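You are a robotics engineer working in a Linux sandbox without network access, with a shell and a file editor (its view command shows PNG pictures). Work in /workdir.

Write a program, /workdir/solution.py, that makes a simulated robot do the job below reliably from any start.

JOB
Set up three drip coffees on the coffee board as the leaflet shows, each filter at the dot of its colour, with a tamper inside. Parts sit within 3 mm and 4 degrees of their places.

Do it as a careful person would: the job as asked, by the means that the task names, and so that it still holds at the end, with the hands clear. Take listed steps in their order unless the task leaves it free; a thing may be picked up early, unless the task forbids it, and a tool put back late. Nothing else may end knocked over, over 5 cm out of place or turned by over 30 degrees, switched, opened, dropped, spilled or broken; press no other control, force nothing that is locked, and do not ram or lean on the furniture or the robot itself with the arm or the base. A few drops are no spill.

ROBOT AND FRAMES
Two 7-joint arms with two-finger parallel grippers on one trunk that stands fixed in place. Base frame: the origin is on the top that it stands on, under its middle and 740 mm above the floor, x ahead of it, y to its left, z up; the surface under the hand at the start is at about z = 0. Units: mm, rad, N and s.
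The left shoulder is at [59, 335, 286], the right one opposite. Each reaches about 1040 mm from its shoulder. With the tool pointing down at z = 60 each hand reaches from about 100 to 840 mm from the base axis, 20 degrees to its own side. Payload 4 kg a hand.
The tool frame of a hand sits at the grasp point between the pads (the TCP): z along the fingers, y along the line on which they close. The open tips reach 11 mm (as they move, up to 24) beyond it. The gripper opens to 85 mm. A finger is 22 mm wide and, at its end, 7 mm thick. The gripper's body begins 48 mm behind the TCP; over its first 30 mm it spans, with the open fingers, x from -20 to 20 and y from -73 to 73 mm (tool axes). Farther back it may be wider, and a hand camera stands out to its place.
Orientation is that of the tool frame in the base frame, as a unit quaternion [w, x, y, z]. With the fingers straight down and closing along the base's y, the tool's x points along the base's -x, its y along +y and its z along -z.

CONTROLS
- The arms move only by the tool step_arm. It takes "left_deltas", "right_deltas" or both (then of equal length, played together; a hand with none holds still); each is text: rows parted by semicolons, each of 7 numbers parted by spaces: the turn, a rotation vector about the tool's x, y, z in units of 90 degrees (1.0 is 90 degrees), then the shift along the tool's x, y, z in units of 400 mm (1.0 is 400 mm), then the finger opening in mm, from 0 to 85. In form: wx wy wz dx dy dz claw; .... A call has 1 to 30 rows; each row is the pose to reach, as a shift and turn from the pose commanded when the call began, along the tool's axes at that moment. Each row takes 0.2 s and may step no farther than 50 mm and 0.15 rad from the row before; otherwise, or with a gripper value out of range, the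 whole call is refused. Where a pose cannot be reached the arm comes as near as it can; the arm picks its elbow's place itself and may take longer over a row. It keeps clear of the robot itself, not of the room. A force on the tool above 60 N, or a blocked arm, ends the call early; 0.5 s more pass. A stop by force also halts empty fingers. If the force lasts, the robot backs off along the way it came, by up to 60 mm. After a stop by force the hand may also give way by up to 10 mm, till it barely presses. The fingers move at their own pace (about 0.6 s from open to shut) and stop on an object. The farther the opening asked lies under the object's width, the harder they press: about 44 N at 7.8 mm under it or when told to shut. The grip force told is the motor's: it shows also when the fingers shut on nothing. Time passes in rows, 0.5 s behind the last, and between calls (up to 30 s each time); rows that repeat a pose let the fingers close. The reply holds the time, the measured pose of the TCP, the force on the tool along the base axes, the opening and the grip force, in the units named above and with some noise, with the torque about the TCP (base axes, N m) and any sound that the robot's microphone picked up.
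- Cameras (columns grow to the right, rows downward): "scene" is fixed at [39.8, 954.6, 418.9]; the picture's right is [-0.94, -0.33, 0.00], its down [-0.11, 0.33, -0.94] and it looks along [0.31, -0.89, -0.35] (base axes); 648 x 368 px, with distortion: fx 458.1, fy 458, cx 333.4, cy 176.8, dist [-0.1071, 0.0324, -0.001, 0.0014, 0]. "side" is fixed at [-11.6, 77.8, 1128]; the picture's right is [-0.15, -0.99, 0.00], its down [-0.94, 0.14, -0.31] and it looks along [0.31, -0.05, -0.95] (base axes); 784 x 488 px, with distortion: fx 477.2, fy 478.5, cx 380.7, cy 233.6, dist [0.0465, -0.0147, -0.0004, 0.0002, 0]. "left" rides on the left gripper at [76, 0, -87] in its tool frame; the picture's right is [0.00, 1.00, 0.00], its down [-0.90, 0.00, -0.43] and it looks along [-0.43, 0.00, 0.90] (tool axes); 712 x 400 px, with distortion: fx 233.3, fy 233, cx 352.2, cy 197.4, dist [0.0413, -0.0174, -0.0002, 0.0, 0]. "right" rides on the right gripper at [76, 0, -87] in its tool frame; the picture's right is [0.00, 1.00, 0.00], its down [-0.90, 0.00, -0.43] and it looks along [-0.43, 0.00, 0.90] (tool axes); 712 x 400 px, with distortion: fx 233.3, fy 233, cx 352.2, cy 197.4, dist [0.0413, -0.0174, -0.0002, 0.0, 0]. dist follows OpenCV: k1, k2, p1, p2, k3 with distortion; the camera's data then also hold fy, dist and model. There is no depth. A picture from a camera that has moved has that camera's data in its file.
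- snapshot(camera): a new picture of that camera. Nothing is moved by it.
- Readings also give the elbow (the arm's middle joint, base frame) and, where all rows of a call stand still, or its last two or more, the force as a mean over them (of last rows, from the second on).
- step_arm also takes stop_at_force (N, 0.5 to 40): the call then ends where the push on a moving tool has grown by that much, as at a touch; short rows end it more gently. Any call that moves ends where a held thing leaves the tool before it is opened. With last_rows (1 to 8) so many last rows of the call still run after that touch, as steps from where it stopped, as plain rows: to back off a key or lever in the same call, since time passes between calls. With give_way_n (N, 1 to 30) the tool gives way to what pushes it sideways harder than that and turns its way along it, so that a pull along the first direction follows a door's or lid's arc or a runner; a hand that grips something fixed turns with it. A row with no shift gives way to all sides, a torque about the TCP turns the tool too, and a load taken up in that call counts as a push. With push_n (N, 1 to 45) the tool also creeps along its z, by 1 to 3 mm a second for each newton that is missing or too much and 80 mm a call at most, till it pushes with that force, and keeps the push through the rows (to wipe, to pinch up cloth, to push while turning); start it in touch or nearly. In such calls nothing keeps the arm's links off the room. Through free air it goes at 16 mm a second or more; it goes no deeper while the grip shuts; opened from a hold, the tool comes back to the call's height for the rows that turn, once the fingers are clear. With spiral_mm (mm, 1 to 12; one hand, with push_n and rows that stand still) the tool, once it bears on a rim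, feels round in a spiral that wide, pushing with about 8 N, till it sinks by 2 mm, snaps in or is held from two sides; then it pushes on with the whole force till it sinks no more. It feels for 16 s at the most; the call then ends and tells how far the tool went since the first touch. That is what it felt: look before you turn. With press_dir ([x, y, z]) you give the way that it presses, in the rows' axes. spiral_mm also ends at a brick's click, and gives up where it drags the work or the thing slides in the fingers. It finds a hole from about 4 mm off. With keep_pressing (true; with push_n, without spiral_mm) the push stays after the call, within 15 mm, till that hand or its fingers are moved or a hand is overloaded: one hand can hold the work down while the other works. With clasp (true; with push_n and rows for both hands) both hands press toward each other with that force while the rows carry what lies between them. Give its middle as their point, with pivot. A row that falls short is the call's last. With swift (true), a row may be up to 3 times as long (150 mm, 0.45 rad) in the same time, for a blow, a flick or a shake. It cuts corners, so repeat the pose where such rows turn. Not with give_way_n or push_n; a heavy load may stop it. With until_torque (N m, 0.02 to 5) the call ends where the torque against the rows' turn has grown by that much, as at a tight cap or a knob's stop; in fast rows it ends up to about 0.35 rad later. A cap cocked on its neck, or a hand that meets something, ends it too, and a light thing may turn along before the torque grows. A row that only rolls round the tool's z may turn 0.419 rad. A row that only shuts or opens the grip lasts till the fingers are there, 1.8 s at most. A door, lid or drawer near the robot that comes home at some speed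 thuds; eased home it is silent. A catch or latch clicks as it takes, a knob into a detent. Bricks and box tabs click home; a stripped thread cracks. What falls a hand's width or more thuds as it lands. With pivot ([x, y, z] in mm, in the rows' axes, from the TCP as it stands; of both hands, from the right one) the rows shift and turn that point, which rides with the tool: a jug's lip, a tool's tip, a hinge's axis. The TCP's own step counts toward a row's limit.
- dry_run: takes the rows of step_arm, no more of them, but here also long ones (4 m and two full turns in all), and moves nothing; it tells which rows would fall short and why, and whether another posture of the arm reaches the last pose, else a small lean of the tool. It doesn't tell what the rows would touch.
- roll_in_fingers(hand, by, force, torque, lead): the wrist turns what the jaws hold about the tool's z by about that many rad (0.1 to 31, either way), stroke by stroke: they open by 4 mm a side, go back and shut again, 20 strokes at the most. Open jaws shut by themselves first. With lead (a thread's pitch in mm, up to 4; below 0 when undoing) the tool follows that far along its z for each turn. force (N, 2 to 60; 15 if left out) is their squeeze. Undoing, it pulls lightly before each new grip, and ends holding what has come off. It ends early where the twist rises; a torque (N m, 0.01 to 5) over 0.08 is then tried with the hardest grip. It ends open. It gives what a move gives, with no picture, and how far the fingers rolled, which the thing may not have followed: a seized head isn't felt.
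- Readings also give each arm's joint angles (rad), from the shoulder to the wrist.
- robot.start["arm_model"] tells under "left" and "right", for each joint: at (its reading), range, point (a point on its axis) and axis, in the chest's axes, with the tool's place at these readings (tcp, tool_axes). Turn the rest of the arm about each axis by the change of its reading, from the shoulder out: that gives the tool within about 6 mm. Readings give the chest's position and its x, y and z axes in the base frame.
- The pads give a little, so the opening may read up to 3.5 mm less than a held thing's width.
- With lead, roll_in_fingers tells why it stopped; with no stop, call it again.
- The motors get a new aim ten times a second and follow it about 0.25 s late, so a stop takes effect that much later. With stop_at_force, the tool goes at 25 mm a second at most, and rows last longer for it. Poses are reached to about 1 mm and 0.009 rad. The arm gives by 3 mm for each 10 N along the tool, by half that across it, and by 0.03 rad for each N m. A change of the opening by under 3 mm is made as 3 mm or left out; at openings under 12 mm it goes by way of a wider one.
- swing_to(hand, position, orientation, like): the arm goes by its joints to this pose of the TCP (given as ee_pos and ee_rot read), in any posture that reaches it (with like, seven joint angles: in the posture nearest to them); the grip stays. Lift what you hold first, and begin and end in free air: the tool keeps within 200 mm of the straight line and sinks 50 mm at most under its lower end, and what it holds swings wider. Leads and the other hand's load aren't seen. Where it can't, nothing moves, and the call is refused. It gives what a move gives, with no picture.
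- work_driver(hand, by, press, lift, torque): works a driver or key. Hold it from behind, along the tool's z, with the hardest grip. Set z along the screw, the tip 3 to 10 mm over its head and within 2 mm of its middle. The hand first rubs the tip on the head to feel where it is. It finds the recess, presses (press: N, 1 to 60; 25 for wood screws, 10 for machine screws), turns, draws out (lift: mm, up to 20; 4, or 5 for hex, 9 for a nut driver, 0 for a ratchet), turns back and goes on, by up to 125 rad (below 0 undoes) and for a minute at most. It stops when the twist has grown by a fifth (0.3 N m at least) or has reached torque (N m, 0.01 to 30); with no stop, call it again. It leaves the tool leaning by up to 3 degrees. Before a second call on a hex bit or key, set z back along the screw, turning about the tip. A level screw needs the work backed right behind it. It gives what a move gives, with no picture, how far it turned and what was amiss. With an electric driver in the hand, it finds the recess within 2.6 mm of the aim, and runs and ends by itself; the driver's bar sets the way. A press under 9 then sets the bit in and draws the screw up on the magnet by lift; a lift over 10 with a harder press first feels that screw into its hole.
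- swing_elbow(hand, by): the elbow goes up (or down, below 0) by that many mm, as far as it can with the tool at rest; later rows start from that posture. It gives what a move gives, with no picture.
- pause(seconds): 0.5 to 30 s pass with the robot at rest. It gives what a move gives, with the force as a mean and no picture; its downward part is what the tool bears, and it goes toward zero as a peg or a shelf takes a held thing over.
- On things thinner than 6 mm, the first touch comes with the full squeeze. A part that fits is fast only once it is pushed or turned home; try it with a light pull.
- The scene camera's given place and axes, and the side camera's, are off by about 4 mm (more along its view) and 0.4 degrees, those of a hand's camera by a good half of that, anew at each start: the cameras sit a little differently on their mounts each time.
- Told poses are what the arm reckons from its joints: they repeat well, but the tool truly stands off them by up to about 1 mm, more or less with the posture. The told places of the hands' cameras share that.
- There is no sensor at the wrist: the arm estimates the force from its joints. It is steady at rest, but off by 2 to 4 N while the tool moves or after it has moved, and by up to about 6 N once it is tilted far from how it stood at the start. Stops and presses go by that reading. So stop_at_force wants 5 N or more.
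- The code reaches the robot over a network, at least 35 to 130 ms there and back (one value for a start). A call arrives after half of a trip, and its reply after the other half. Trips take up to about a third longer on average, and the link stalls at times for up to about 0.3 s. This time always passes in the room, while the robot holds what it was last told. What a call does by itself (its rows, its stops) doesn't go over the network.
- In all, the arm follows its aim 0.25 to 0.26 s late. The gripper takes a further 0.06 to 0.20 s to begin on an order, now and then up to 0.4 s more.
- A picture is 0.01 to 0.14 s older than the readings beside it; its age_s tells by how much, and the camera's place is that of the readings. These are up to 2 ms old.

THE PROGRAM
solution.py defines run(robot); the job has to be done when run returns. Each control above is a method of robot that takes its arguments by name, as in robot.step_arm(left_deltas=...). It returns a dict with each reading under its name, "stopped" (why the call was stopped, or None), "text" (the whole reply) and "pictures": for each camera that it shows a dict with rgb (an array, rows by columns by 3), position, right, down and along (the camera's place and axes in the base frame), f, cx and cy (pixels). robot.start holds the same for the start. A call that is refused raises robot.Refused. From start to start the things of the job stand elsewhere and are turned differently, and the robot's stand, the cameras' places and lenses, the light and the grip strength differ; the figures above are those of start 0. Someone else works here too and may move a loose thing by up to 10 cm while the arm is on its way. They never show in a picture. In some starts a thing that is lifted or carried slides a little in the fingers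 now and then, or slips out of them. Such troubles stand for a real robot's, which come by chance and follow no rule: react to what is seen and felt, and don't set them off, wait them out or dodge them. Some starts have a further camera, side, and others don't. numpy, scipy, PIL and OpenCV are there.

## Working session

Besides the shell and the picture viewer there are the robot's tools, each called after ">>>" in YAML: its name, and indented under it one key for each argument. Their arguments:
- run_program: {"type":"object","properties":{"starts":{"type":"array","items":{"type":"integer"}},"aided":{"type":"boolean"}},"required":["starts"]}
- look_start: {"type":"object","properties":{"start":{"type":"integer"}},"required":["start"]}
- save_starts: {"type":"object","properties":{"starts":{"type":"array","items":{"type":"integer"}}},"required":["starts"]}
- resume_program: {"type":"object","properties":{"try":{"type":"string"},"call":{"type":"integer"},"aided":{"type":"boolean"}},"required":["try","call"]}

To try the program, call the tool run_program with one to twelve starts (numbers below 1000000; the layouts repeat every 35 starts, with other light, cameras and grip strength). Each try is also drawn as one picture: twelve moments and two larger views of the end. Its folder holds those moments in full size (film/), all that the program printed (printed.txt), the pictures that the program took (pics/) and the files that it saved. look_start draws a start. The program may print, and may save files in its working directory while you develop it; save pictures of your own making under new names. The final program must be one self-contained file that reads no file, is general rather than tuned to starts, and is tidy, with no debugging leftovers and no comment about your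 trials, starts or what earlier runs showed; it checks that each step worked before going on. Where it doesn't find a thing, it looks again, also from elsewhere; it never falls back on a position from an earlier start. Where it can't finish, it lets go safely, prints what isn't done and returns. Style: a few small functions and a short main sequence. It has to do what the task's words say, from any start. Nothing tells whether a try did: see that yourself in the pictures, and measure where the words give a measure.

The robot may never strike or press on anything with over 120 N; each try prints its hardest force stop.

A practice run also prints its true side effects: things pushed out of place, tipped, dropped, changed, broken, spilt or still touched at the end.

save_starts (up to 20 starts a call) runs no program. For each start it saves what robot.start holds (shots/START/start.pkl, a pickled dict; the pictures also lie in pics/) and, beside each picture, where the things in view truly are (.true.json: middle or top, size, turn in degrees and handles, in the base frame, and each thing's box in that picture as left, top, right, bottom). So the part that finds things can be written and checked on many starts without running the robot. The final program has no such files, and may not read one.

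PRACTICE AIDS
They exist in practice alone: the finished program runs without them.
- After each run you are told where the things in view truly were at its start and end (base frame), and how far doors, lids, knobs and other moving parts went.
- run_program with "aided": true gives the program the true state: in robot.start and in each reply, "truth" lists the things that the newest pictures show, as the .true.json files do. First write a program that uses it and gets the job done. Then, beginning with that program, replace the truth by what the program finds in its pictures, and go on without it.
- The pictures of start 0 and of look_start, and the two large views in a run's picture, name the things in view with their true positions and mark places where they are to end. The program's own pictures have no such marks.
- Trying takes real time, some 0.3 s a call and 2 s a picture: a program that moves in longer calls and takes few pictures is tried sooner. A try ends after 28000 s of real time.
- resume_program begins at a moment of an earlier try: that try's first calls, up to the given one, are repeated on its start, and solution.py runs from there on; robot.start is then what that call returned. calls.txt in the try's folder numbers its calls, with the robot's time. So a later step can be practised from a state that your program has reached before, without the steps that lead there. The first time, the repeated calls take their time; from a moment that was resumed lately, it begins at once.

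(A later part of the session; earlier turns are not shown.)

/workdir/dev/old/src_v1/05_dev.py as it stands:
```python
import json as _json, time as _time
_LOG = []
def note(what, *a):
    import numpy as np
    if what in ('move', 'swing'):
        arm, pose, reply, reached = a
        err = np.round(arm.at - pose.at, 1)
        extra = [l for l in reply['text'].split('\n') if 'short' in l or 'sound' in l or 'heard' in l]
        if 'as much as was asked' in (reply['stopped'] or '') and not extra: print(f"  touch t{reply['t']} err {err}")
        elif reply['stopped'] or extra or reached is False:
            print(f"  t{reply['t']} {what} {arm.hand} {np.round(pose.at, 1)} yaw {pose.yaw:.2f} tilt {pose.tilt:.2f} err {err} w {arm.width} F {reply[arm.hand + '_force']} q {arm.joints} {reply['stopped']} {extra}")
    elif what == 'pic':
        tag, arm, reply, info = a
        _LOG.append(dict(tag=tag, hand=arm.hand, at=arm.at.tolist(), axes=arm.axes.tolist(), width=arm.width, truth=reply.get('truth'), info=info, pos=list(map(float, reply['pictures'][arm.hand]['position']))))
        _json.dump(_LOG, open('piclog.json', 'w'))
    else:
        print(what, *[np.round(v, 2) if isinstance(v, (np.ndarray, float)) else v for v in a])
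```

```bash
cd /workdir/dev; ls; cat build.sh; wc -l src/*; cat src/05_dev.py src/10_head.py src/20_shot.py
```

```text
build.sh
common.py
crops.py
det.pkl
ev.py
lib.py
meas.pkl
motion0.py
mounts.pkl
old
refit.py
src
t_b.py
t_c.py
t_cal.py
t_creep.py
t_crop.py
t_det.py
t_det_rep.py
t_dots.py
t_err.py
t_leaf.py
t_m.py
t_marks.py
t_meas.py
t_prof.py
t_prof2.py
t_slide.py
t_trace.py
#!/bin/bash
# build.sh [final]
cd /workdir/dev/src
if [ "$1" = final ]; then cat 10_* 20_* 30_* 40_* 50_* 60_* 70_* | grep -v '# DEV$' > /workdir/solution.py
else cat 05_* 10_* 20_* 30_* 40_* 50_* 60_* 70_* > /workdir/solution.py; fi
python3 -m py_compile /workdir/solution.py && wc -l /workdir/solution.py
   67 src/05_dev.py
  163 src/10_head.py
   85 src/20_shot.py
  230 src/30_see.py
  193 src/40_arm.py
  107 src/50_room.py
  109 src/60_plan.py
  342 src/70_job.py
 1296 total
import json as _json, time as _time, builtins as _b
_LOG = []; _S = dict(tag='look', info=None, truth=None, t=0, t0=_time.time(), j3=0)
_NAMES = {'glass': 'small coffee glass', 'plate': 'drip plate', 'cup': 'filter cup', 'tamper': 'coffee tamper', 'lid': 'filter lid', 'tin': 'coffee tin'}
def _true(part, truth=None):
    import numpy as np
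    ts = [t for t in truth or _S['truth'] or [] if _NAMES[part.kind] in t['name'] and (part.colour or '') in t['name']]
    if not ts: return None, None
    mid = (part.foot + part.top) / 2
    t = min(ts, key=lambda t: np.linalg.norm(np.array(t['centre']) - mid))
    return mid - t['centre'], t['tilt']
def _f(v, n=1):
    import numpy as np
    return 'None' if v is None else '[' + ' '.join(f'{x:.{n}f}' for x in np.atleast_1d(v)) + ']'
def note(what, *a):
    import numpy as np
    if what in ('vs', 'held', 'seated', 'over'):
        def enc(x):
            if isinstance(x, Part): return dict(kind=x.kind, colour=x.colour, foot=x.foot.tolist(), axis=x.axis.tolist(), score=float(x.score))
            if isinstance(x, Arm): return dict(hand=x.hand, at=x.at.tolist(), axes=x.axes.tolist(), yaw=x.pose.yaw, tilt=x.pose.tilt, q=x.joints.tolist(), aim=x.aim_at.tolist())
            return x.tolist() if isinstance(x, np.ndarray) else x
        open('events.jsonl', 'a').write(_json.dumps([what, len(_LOG) - 1, *map(enc, a)]) + '\n')
    if what in ('move', 'swing'):
        arm, pose, reply, reached = a; _S['t'] = reply['t']
        extra = [l[:120] for l in reply['text'].split('\n') if 'short' in l or 'heard' in l]
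        if abs(arm.joints[2]) > 1.3: print(f"  t{reply['t']} DRIFT {arm.hand} {_f(arm.joints, 2)}")
        if 'as much as was asked' in (reply['stopped'] or '') and not extra: pass
        elif reply['stopped'] or extra or not reached:
            print(f"  t{reply['t']} ODD {what} {arm.hand} {_f(pose.at)} yaw {pose.yaw:.2f} tilt {pose.tilt:.2f} err {_f(arm.at - pose.at)} w {arm.width} F {reply[arm.hand + '_force']} q {_f(arm.joints, 2)} {reply['stopped']} {extra}")
    elif what == 'tag':
        _S['tag'] = a[0]; p = a[1]; _S['info'] = dict(kind=p.kind, colour=p.colour, foot=p.foot.tolist(), axis=p.axis.tolist())
    elif what == 'pic':
        arm, reply = a; _S['truth'] = reply.get('truth')
        _LOG.append(dict(tag=_S['tag'], hand=arm.hand, at=arm.at.tolist(), axes=arm.axes.tolist(), width=arm.width, truth=reply.get('truth'), info=_S['info'], mount=arm.mount.tolist(), t=_S['t']))
        _S['tag'] = 'look'; _S['info'] = None
        _json.dump(_LOG, open('piclog.json', 'w'))
    elif what in ('cand', 'dot'):
        pass
    elif what == 'dots':
        n, res, x, cal = a
        if cal or n == 0 or abs(x[:2]).max() > 1.2: print('  dots', n, 'rms', round(float(res[:2 * n].std()), 2) if n else '', _f(x[:2]), _f(np.degrees(x[2]), 2), (_f(x[3:6]), _f(np.degrees(x[6:]), 2)) if cal else '')
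    elif what == 'shift':
        old, new = a
        if np.linalg.norm(old.foot - new.foot) > 8: print(f"  t{_S['t']} MOVED {old} {_f(old.foot, 0)} -> {_f(new.foot, 0)} score {new.score:.2f} err {_f(_true(new)[0])}")
    elif what == 'new':
        if _S.get('surveyed'): print(f"  t{_S['t']} NEW {a[0]} {_f(a[0].foot, 0)} {a[0].score:.2f} err {_f(_true(a[0])[0])}")
    elif what == 'surveyed':
        T = a[0]; _S['surveyed'] = True; truth = [t for l in _LOG for t in l['truth'] or []]
        print('board', _f(T.board.middle), round(np.degrees(T.board.yaw), 2), T.board.order, 'leaflet', _f(T.leaflet.front, 0), round(np.degrees(T.leaflet.yaw), 1), 'parts', len(T.loose), 't', _S['t'])
        print('  ' + '; '.join(f"{p} {_f(p.foot[:2], 0)} {p.score:.2f}" + (f" e{np.linalg.norm(_true(p, truth)[0]):.0f}" if truth and _true(p, truth)[0] is not None else '') for p in T.loose))
    elif what == 'plan':
        part, best, cost = a
        print(f"t{_S['t']} plan {part} {_f(part.foot, 0)}", best and (best[0].hand, _f(best[0].polar(best[1]), 2)), round(float(cost), 2))
    elif what == 'vs':
        tag, part, arm = a[:3]; e, tilt = _true(part); R = turn(UP, arm.pose.yaw)
        print(f"  {tag} {part} score {part.score:.2f} err {_f(None if e is None else e @ R)} tilt {tilt}" + (f" off {_f((part.foot - a[3])[:2])}" if len(a) > 3 else '') + (f" w {arm.width} in tool {_f(arm.axes.T @ (part.foot - arm.at))}" if tag == 'grip' else ''))
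    elif what == 'held':
        load, seen, arm = a; R = turn(UP, arm.pose.yaw); e, tilt = _true(seen)
        d = (seen.foot - load.foot) @ R
        print(f"  held {'SLID' if np.linalg.norm(d) > 1.5 else ''} {_f(d)} lean {np.degrees((seen.axis - load.axis) @ R[:, 0]):.1f} score {seen.score:.2f} err {_f(None if e is None else e @ R)} tilt {tilt} tool tilt {arm.pose.tilt:.2f}")
    elif what in ('seated', 'over'):
        print(f"  {what} {a[0]} {_f(a[0].foot - a[1])}")
    elif what == 'end':
        print('robot time', _S['t'], 'wall', round(_time.time() - _S['t0']), 'cpu', round(_time.process_time())); print(' ' * 2000 + '.')
    else:
        print(' ', what, *a)


"""Sets up three drip coffees on the coffee board, in the order of the leaflet.

Lengths are in mm and angles in rad, in the base frame unless said otherwise.
A part's place is its foot: the middle of its underside.
"""
from dataclasses import dataclass, field, replace
from functools import partial
from itertools import chain, permutations, product

import cv2
import numpy as np
from scipy.optimize import least_squares
from scipy.spatial.distance import cdist
from scipy.spatial.transform import Rotation


@dataclass(frozen=True)
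class Kind:
    radius: float
    height: float
    seat: float = 0      # height of its foot in the finished stack
    width: float = 0     # its width where it is gripped
    grip: float = 0      # height of that spot over its foot
    tips: float = 0      # how far down the finger tips may go
    opening: float = 0   # finger opening on the way to it
    plunge: float = 0    # how deep it goes into the part below
    max_tilt: float = 0  # greatest lean of the hand when it is set in
    slack: float = 0     # how far off the middle of the part below it may be set
    limit: float = 0     # set farther than this from its place, it is set again


KINDS = {
    'glass': Kind(29, 82, 16, 57, 76, 56, 80, 8, 0.65, 0, 2.0),
    'plate': Kind(39, 16, 92, 77.5, 13, 3, 85, 6, 0.65, 2.5, 1.7),
    'cup': Kind(28, 60, 96, 56, 50, 36, 78, 12, 0.65, 1.5, 1.4),
    'tamper': Kind(24.5, 35, 118, 13, 30, 23, 36, 38, 0.3, 0.5, 2.1),
    'lid': Kind(30, 28, 150, 15, 23, 15, 38, 6, 0.65, 0.8, 2.1),
    'tin': Kind(43, 100),
}
STEPS = ('glass', 'plate', 'cup', 'tamper', 'lid')
GOES_INTO = {'plate': 'glass', 'cup': 'plate', 'tamper': 'cup', 'lid': 'cup'}
COLOURS = ('red', 'blue', 'gold')
COLOURED = ('plate', 'cup', 'lid')
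KNOBBED = ('tamper', 'lid')

BOARD_SIZE = np.array([120.0, 336.0, 24.0])
RECESS_PITCH, RECESS_X, DOT_X, DOT_RADIUS = 108.0, 6.0, -43.0, 9.0
LEAFLET_SIZE, LEAFLET_LEAN = np.array([193.0, 420.0, 305.0]), np.radians(30)

UP = np.array([0.0, 0.0, 1.0])
LEVEL = np.array([1.0, 1.0, 0.0])
DOWN = np.diag([-1.0, 1.0, -1.0])


class Trouble(Exception):
    """A step did not work; the message says why."""


class Missing(Trouble):
    """A part cannot be had, so trying again is of no use."""


class Stuck(Trouble):
    """An arm did not get where it was sent."""


class Dropped(Trouble):
    """A part slipped out of the fingers."""

    def __init__(self, part):
        super().__init__(f'the {part} slipped out of the fingers')
        self.part = part


@dataclass(eq=False)
class Part:
    kind: str
    colour: str | None
    foot: np.ndarray
    axis: np.ndarray = field(default_factory=UP.copy)
    score: float = 0.0

    def __str__(self):
        return f'{self.colour or ""} {self.kind}'.strip()

    @property
    def top(self):
        return self.foot + KINDS[self.kind].height * self.axis

    def is_like(self, other):
        return (self.kind, self.colour) == (other.kind, other.colour)

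    def hull(self):
        rim = circle(KINDS[self.kind].radius + 3)
        return np.vstack([self.foot + rim, self.top + rim])


def turn(axis, angle):
    return Rotation.from_rotvec(np.multiply.outer(angle, axis)).as_matrix()


def axes_along(axis):
    """A frame whose z is the axis."""
    return Rotation.align_vectors([axis], [UP])[0].as_matrix()


def apart(a, b):
    return float(np.hypot(a[0] - b[0], a[1] - b[1]))


def circle(radius, z=0.0, count=48):
    a = np.linspace(0, 2 * np.pi, count, endpoint=False)
    return np.stack([radius * np.cos(a), radius * np.sin(a), np.full(count, float(z))], 1)


def ramp(value, low, high):
    return np.clip((value - low) / (high - low), 0, 1)


@dataclass
class Board:
    middle: np.ndarray
    yaw: float
    order: tuple

    def point(self, colour, x, z):
        y = (1 - self.order.index(colour)) * RECESS_PITCH
        return self.middle + turn(UP, self.yaw) @ [x, y, z]

    def dot(self, colour):
        return self.point(colour, DOT_X, BOARD_SIZE[2])

    def seat(self, kind, colour, offset=0):
        """The part as it is to sit at the dot of this colour."""
        return Part(kind, colour if kind in COLOURED else None, self.point(colour, RECESS_X, KINDS[kind].seat) + offset)

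    def box(self):
        return self.middle + UP * BOARD_SIZE / 2, turn(UP, self.yaw), BOARD_SIZE / 2

    def covers(self, spots):
        return (abs((spots - self.middle) @ turn(UP, self.yaw))[:, :2] < BOARD_SIZE[:2] / 2).all(1)


@dataclass
class Leaflet:
    front: np.ndarray  # the middle of its lower edge
    yaw: float

    @property
    def axes(self):
        return turn(UP, self.yaw) @ turn([0, 1, 0], LEAFLET_LEAN)

    def face(self):
        y, z = np.mgrid[-0.5:0.5:15j, 0:1:15j].reshape(2, -1)
        return self.front + np.c_[0 * y, y, z] * LEAFLET_SIZE @ self.axes.T

    def boxes(self):
        """The leaflet, and the wall that it may stand against."""
        wall = np.array([self.front[0] + LEAFLET_SIZE[0] + 110, 0, 0])
        return [(self.front + self.axes @ (LEAFLET_SIZE * [0.5, 0, 0.5]), self.axes, LEAFLET_SIZE / 2 + 3),
                (wall, np.eye(3), np.array([100, 2000, 2000]))]


# ---------------------------------------------------------------- pictures

HUES = {'red': (356, 15), 'blue': (220, 28), 'gold': (46, 16), 'wood': (24, 12)}
MARKS = ('dark', 'line', 'milk', 'edge')
BLANK = (np.nan,) * 4


def tints(rgb):
    """How red, blue, gold and wooden each pixel is, from 0 to 1."""
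    hue, saturation, value = cv2.split(cv2.cvtColor(np.nan_to_num(rgb), cv2.COLOR_RGB2HSV))
    vivid = ramp(saturation, 0.2, 0.4) * ramp(saturation * value, 0.03, 0.08) + 0 * rgb[..., 0]
    return np.dstack([vivid * ramp(abs((hue - middle + 180) % 360 - 180), span + 2, span - 4)
                      for middle, span in HUES.values()])


def marks(rgb):
    """How far each pixel is dark, on a dark line, milky and on an edge, from 0 to 1."""
    grey = np.nan_to_num(rgb.mean(2), nan=1)
    line = 1 - grey / cv2.morphologyEx(grey + 0.02, cv2.MORPH_CLOSE, np.ones((9, 9)))
    milk = ramp(rgb[..., :2].mean(2) - rgb[..., 2], 0.02, 0.07) * ramp(rgb[..., 2], 0.45, 0.6)
    edge = cv2.blur(np.hypot(*np.gradient(cv2.GaussianBlur(grey, (0, 0), 0.8))), (3, 3))
    layers = ramp(rgb.max(2), 0.65, 0.45), ramp(line, 0.05, 0.15), milk, ramp(edge, 0.005, 0.012)
    return np.dstack(layers) + 0 * rgb[..., :1]


def gripper_solids(width):
    """The corners of the gripper's pads, links and palm, in the tool frame."""
    tip, pad = tip_reach(width), width / 2
    pads = list(product((-12, 12), (pad - 1, pad + 10), (tip + 1, tip - 42)))
    links = [*product((-20, 20), (pad + 5, pad + 22), [tip - 40]), *product((-20, 20), (5, 76), [-66])]
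    palm = [*product((-21, 21), (-30, 30), [-50]), (30, -40, -80), (30, 40, -80)]
    return [np.multiply(solid, [1, side, 1]) for solid in (pads, links) for side in (1, -1)] + [np.array(palm)]


def table_grid(step):
    x, y = np.mgrid[0:760:step, -760:760:step].reshape(2, -1)
    return np.c_[x, y, np.zeros(len(x))]


def sample(image, pixels):
    return cv2.remap(image, np.float32(pixels), None, cv2.INTER_LINEAR, borderValue=BLANK)


class Shot:
    """A hand camera's picture: undistorted, with the table as white and the gripper blanked out."""

    def __init__(self, picture, arm):
        self.told = np.array(picture['position']), np.array([picture[k] for k in ('right', 'down', 'along')]).T
        self.lens = np.array([[picture['f'], 0, picture['cx']], [0, picture['fy'], picture['cy']], [0, 0, 1]])
        self.remount(arm.mount)
        size = picture['rgb'].shape[1::-1]
        pixels, _ = cv2.initUndistortRectifyMap(self.lens, np.array(picture['dist']), None, self.lens, size, cv2.CV_32FC2)
        rgb = sample(np.float32(picture['rgb']), pixels)
        for solid in gripper_solids(arm.width):
            self.blank(rgb, arm.at + solid @ arm.axes.T)
        table = self.pick(rgb, table_grid(12))
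        table = table[np.isfinite(table[:, 0])]
        white = np.median(table[table.min(1) >= np.percentile(table.min(1), 60)], 0)
        self.rgb = cv2.GaussianBlur(rgb / white, (3, 3), 0.6)
        self.tints, self.marks = tints(self.rgb), marks(self.rgb)

    def remount(self, mount):
        """Corrects the told place of the camera by a shift and a turn along its own axes."""
        at, axes = self.told
        self.at = at + axes @ mount[:3]
        self.matrix = self.lens @ (axes @ Rotation.from_rotvec(mount[3:]).as_matrix()).T

    def project(self, points):
        rays = (points - self.at) @ self.matrix.T
        return rays[..., :2] / np.maximum(rays[..., 2:], 1)

    def on_plane(self, pixels, z):
        rays = np.c_[pixels, np.ones(len(pixels))] @ np.linalg.inv(self.matrix).T
        return self.at + rays * (z - self.at[2]) / np.minimum(rays[:, 2:], -0.1)

    def pick(self, image, points):
        return sample(image, self.project(points)[None])[0]

    def blank(self, image, corners):
        """Blanks out what a convex solid hides."""
        corners = corners[(corners - self.at) @ self.matrix[2] > 10]
        if len(corners):
            cv2.fillConvexPoly(image, cv2.convexHull(np.int32(self.project(corners))), BLANK)
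```

```bash
cd /workdir/dev; cat src/30_see.py
```

```text
# ---------------------------------------------------------------- finding things

STEP, LINE, NEAR, FAR = 'step', 'dark line', 'step on the near side', 'step on the far side'
EDGES = {  # radius, height and form of the edges that a part shows, its rim first
    'glass': [(27.75, 81, LINE), (23.25, 25, STEP), (24.2, 2, NEAR)],
    'plate': [(38.6, 16, STEP), (22.25, 8, FAR), (37, 6, NEAR)],
    'cup': [(26.2, 59.7, STEP), (28.1, 59.7, STEP), (27.7, 4.5, NEAR)],
    'tamper': [(24.4, 2.5, STEP), (5.75, 35, STEP)],
    'lid': [(29.9, 7.3, STEP), (7.5, 26, STEP)],
    'tin': [(42.5, 100, STEP)],
}
RIM_CONTRAST = {'glass': 0.15, 'plate': 0.12, 'cup': 0.08, 'tamper': 0.025, 'lid': 0.12, 'tin': 0.03}
MOUNT_PLAY = np.array([2, 2, 3, 0.005, 0.005, 0.005])


class Rings:
    """Reads a picture along circles round the axes of many trial parts at once."""

    def __init__(self, shot, feet, frames=np.eye(3), count=48):
        self.shot, self.out = shot, np.float32(circle(1, 0, count))
        self.along = np.float32(np.cross(UP, self.out))
        self.eye = np.float32((shot.at - feet)[:, None] @ frames)
        self.matrix = np.float32(np.swapaxes(shot.matrix @ frames, -1, -2))
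        self.pixel = np.linalg.norm(self.eye, axis=2, keepdims=True) / np.float32(shot.lens[0, 0])

    def read(self, image, radius, z, along=0):
        rays = (self.out * radius + self.along * along + np.float32(UP * z) - self.eye) @ self.matrix
        return sample(image, rays[..., :2] / np.maximum(rays[..., 2:], 1))

    def mean(self, image, radius, z):
        """The mean over the part of the circle that is in view, if that is most of it."""
        values = self.read(image, radius, z)
        seen = np.isfinite(values[..., 0]).sum(1, keepdims=True)
        return np.nansum(values, 1) / np.where(seen > 0.55 * len(self.out), seen, np.nan)

    def edge(self, radius, z, form=STEP):
        """How clearly the circle runs along an edge, point by point."""
        def change(out, along):
            step = self.read(rgb, radius + out, z, along) - self.read(rgb, radius - out, z, -along)
            return np.sqrt(np.einsum('...i,...i', step, step))
        rgb = self.shot.rgb
        if form == LINE:
            inner, middle, outer = (self.read(rgb, radius + k * (0.8 + 1.5 * self.pixel), z).sum(2) for k in (-1, 0, 1))
            return np.maximum(np.minimum(inner, outer) - middle, 0)
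        return np.maximum(change(self.pixel, 0) - change(0, self.pixel), 0)

    def outline(self, kind):
        """How well the trial parts' edges lie on those of the picture."""
        total = 0
        for radius, z, form in EDGES[kind]:
            facing = (self.eye @ self.out.T)[:, 0] > radius
            strength = np.sqrt(self.edge(radius, z, form) + 0.01) - 0.15
            total += np.nansum(strength * {NEAR: facing, FAR: ~facing}.get(form, 1), 1)
        return total / len(self.out)

    def roundness(self, kind, edge=0):
        """The share of the trial parts' rims, as far as they are in view, that lies on an edge."""
        radius, z, form = EDGES[kind][edge]
        strength = np.fmax.reduce([self.edge(radius + k * self.pixel, z, form) for k in (-1, 0, 1)])
        seen = np.maximum(np.isfinite(strength).sum(1), len(self.out) / 3)
        return np.nansum(ramp(strength / RIM_CONTRAST[kind], 0.3, 1), 1) / seen

    def likeness(self, kind):
        """How much the trial parts look like this kind, from 0 to 1, for each of its colours."""
        def tint(radius, z):
            return self.mean(self.shot.tints, radius, z)[:, :3]

        def plain(radius, z):
            return 1 - self.mean(self.shot.tints, radius, z).sum(1, keepdims=True).clip(0, 1)

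        def mark(name, radius, z):
            return self.mean(self.shot.marks, radius, z)[:, [MARKS.index(name)]]
        cues = {
            'glass': lambda: (mark('line', 27.75, 81), 1 - mark('line', 20, 81), 1 - mark('dark', 18, 81) / 2,
                              ramp(mark('milk', 15, 25), 0, 0.6)),
            'plate': lambda: (tint(35, 15), tint(24, 9), 1 - tint(45, 15), ramp(mark('edge', 39, 16), 0.3, 0.9)),
            'cup': lambda: (mark('dark', 21, 60), mark('dark', 10, 60), ramp(tint(26.5, 60), 0, 0.5),
                            plain(35, 60) ** 0.5, 1 - mark('dark', 33, 60) / 2, ramp(mark('edge', 28, 60), 0.3, 0.9)),
            'tamper': lambda: (mark('edge', 24, 3), ramp(mark('edge', 12, 3), 0, 0.5), ramp(mark('edge', 39, 0), 1, 0.4),
                               plain(18, 3), 1 - mark('milk', 15, 3), 1 - mark('dark', 18, 3), 1 - mark('dark', 36, 0)),
            'lid': lambda: (ramp(tint(25, 8), 0.3, 0.8), ramp(tint(16, 10), 0.2, 0.6), 1 - tint(36, 7), plain(3, 27),
                            ramp(mark('edge', 30, 7), 0.3, 0.9)),
            'tin': lambda: (mark('edge', 42, 100), plain(34, 100), 1 - mark('edge', 30, 100), 1 - mark('edge', 15, 100),
                            ramp(1 - plain(42, 50), 0, 0.2)),
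        }[kind]()
        return np.nan_to_num(np.prod(np.broadcast_arrays(*cues), 0))


def best_fit(score, spread):
    """The offset that scores best, found by ever narrower random trials."""
    random = np.random.default_rng(0)
    trials = random.uniform(-1, 1, (600 * np.count_nonzero(spread), len(spread)))
    trials = trials * abs(trials) * spread
    for _ in range(7):
        best = trials[np.argsort(score(trials))[-20:]]
        trials = np.vstack([best, best.mean(0) + random.normal(size=(250, 20)) @ (best - best.mean(0)) / 3])
    return best.mean(0)


def measure(shot, part, spread, yaw=0.0, stiffness=0.0):
    """The part with its edges fitted to the picture, and with its roundness as the score.

    spread bounds the shifts ahead, sideways and up, and the lean ahead; stiffness holds each back."""
    def poses(offsets):
        lean = turn(level[:, 1], offsets[:, 3])
        return part.foot + grip - lean @ grip + offsets[:, :3] @ level.T, lean @ axes_along(part.axis)

    def score(offsets):
        return Rings(shot, *poses(offsets)).outline(part.kind) - 0.03 * np.log1p((offsets * stiffness) ** 2).sum(1)
    level, grip = turn(UP, yaw), part.axis * KINDS[part.kind].grip
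    feet, frames = poses(best_fit(score, spread)[None])
    return replace(part, foot=feet[0], axis=frames[0, :, 2], score=Rings(shot, feet, frames).roundness(part.kind)[0])


def detect(shot, kind, spots):
    """The upright parts of this kind that the picture shows at any of the spots."""
    scores = Rings(shot, spots, count=16).likeness(kind)
    for _ in range(6):
        index, colour = np.unravel_index(scores.argmax(), scores.shape)
        if scores[index, colour] < 0.25:
            return
        scores[np.linalg.norm(spots - spots[index], axis=1) < 45] = 0
        part = measure(shot, Part(kind, COLOURS[colour] if kind in COLOURED else None, spots[index]), [10, 10, 0, 0])
        part.score = part.score ** 2 * Rings(shot, part.foot[None]).likeness(kind)[0, colour]
        note('cand', part, shot)  # DEV
        if part.score > (0.3 if kind == 'tin' else 0.55):
            yield replace(part, score=part.score - np.linalg.norm(part.foot - shot.at) / 2000)


def find_parts(shot, kinds, spots, solids):
    """The upright parts in the picture, leaving out what lies behind the solids."""
    spots = spots[np.linalg.norm((spots - shot.at) * LEVEL, axis=1) < 380]
    free, found = shot.rgb[..., 0].copy(), []
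    for solid in solids:
        shot.blank(free, solid)
    for kind in sorted(kinds, key=lambda kind: kind != 'cup'):  # a cup's wall can pass for a lid
        in_view = spots[np.isfinite(shot.pick(free, spots + UP * EDGES[kind][0][1]))]
        for part in detect(shot, kind, in_view) if len(in_view) else ():
            found.append(part)
            if kind == 'cup':
                shot.blank(free, part.hull())
    return found


def find_dots(shot):
    """The coloured dots that the picture shows whole, as (colour, place)."""
    for index, colour in enumerate(COLOURS):
        _, _, stats, middles = cv2.connectedComponentsWithStats(np.uint8(shot.tints[..., index] > 0.5))
        spots = shot.on_plane(middles[stats[:, cv2.CC_STAT_AREA] > 12], BOARD_SIZE[2])
        inside, around = (Rings(shot, spots).read(shot.tints, DOT_RADIUS + k, 0).mean(1)[:, index] for k in (-3, 4))
        for spot in spots[inside - around > 0.6]:
            spot += best_fit(lambda shifts: np.nansum(Rings(shot, spot + shifts).edge(DOT_RADIUS, 0) ** 0.5, 1), [2, 2, 0])
            edge = Rings(shot, spot[None]).edge(DOT_RADIUS, 0)
            note('dot', colour, spot, edge)  # DEV
            if np.mean(edge > 0.03) > 0.9:
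                yield colour, spot


def find_board(shots):
    """The board, from three dots in a row with wood on one side of them; None if it is not seen."""
    def support(board):
        far_side = np.array([board.point(colour, 40, BOARD_SIZE[2]) for colour in COLOURS])
        red, _, blue = np.vstack([shot.pick(shot.rgb, far_side) for shot in shots]).T
        hits = [colour for colour, dot in dots if apart(dot, board.dot(colour)) < 8]
        return len(hits) * (set(hits) == set(COLOURS)) * ((red - blue > 0.07).sum() > (red - blue < 0.07).sum())
    dots, boards = [dot for shot in shots for dot in find_dots(shot)], []
    for (first, a), (last, b) in permutations(dots, 2):
        if first != last and abs(apart(a, b) - 2 * RECESS_PITCH) < 8:
            yaw = np.arctan2(b[0] - a[0], a[1] - b[1])
            order = first, *set(COLOURS) - {first, last}, last
            boards.append(Board((a + b) / 2 * LEVEL - turn(UP, yaw)[:, 0] * DOT_X, yaw, order))
    return max(filter(support, boards), key=support, default=None)


def fit_board(board, shots, mount, calibrate=False):
    """The board and, if asked, the camera's mount, fitted to the dots; and how many of them were seen."""
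    seen = [(shot, colour, shot.project(dot)) for shot in shots for colour, dot in find_dots(shot)
            if apart(dot, board.dot(colour)) < 12]

    def misses(x):
        trial = replace(board, middle=board.middle + [*x[:2], 0], yaw=board.yaw + x[2])
        for shot in shots:
            shot.remount(mount + x[3:])
        return np.concatenate([shot.project(trial.dot(colour)) - pixel for shot, colour, pixel in seen] + [0.2 * x / play])
    play = np.r_[10, 10, 0.03, MOUNT_PLAY] if calibrate else np.r_[5, 5, 0.01, MOUNT_PLAY / 1000]
    x = least_squares(misses, np.zeros(9), x_scale=play, loss='soft_l1', f_scale=0.4).x
    note('dots', len(seen), misses(x), x, calibrate)  # DEV
    return replace(board, middle=board.middle + [*x[:2], 0], yaw=board.yaw + x[2]), mount + x[3:], len(seen)


def tracked_points(a, b):
    """Corners that two nearby pictures both show, as points in the room."""
    grey = [np.uint8(np.nan_to_num(shot.rgb.mean(2) * 200).clip(0, 255)) for shot in (a, b)]
    mask = cv2.erode(np.uint8(np.isfinite(a.rgb[..., 0])), np.ones((21, 21)))
    here = cv2.goodFeaturesToTrack(grey[0], 600, 0.01, 5, mask=mask)[:, 0]
    there = cv2.calcOpticalFlowPyrLK(*grey, here, None, winSize=(15, 15), maxLevel=4)[0]
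    back = cv2.calcOpticalFlowPyrLK(*grey[::-1], there, None, winSize=(15, 15), maxLevel=4)[0]
    points = cv2.triangulatePoints(*(shot.matrix @ np.c_[np.eye(3), -shot.at] for shot in (a, b)), here.T, there.T)
    points = (points[:3] / points[3]).T
    return points[(np.linalg.norm(back - here, axis=1) < 0.5) & (np.linalg.norm(b.project(points) - there, axis=1) < 1.5)]


def find_leaflet(a, b):
    """The leaflet, as the leaning plane with most print on it; None if it is not seen whole."""
    def densest(values, span):
        inside = (values >= values[:, None]) & (values < values[:, None] + span)
        return inside[inside.sum(1).argmax()]

    def plane(yaw):
        ahead, sideways, up = (points @ turn(UP, yaw)).T
        front = ahead - up * np.tan(LEAFLET_LEAN)
        on = densest(front, 8)
        return yaw, front[on], sideways[on]
    points = tracked_points(a, b)
    points = points[(points[:, 2] > 20) & (points[:, 2] < LEAFLET_SIZE[2])]
    if len(points) < 40:
        return None
    yaw, front, sideways = max(map(plane, np.arange(-0.7, 0.7, 0.005)), key=lambda fit: len(fit[1]))
    sideways = sideways[densest(sideways, LEAFLET_SIZE[1] - 5)]
    if len(sideways) < 40 or np.ptp(sideways) < 0.85 * LEAFLET_SIZE[1]:
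        return None
    leaflet = Leaflet(turn(UP, yaw) @ [front.mean(), (sideways.min() + sideways.max()) / 2, 0], yaw)
    across, sides = leaflet.axes[:, 1], leaflet.face().reshape(15, 15, 3)[[0, -1]].reshape(-1, 3)

    def contrast(shift):
        step = a.pick(a.rgb, sides + (shift + 2) * across) - a.pick(a.rgb, sides + (shift - 2) * across)
        return np.nansum(np.linalg.norm(step, axis=1))
    return replace(leaflet, front=leaflet.front + max(range(-20, 21), key=contrast) * across)
```

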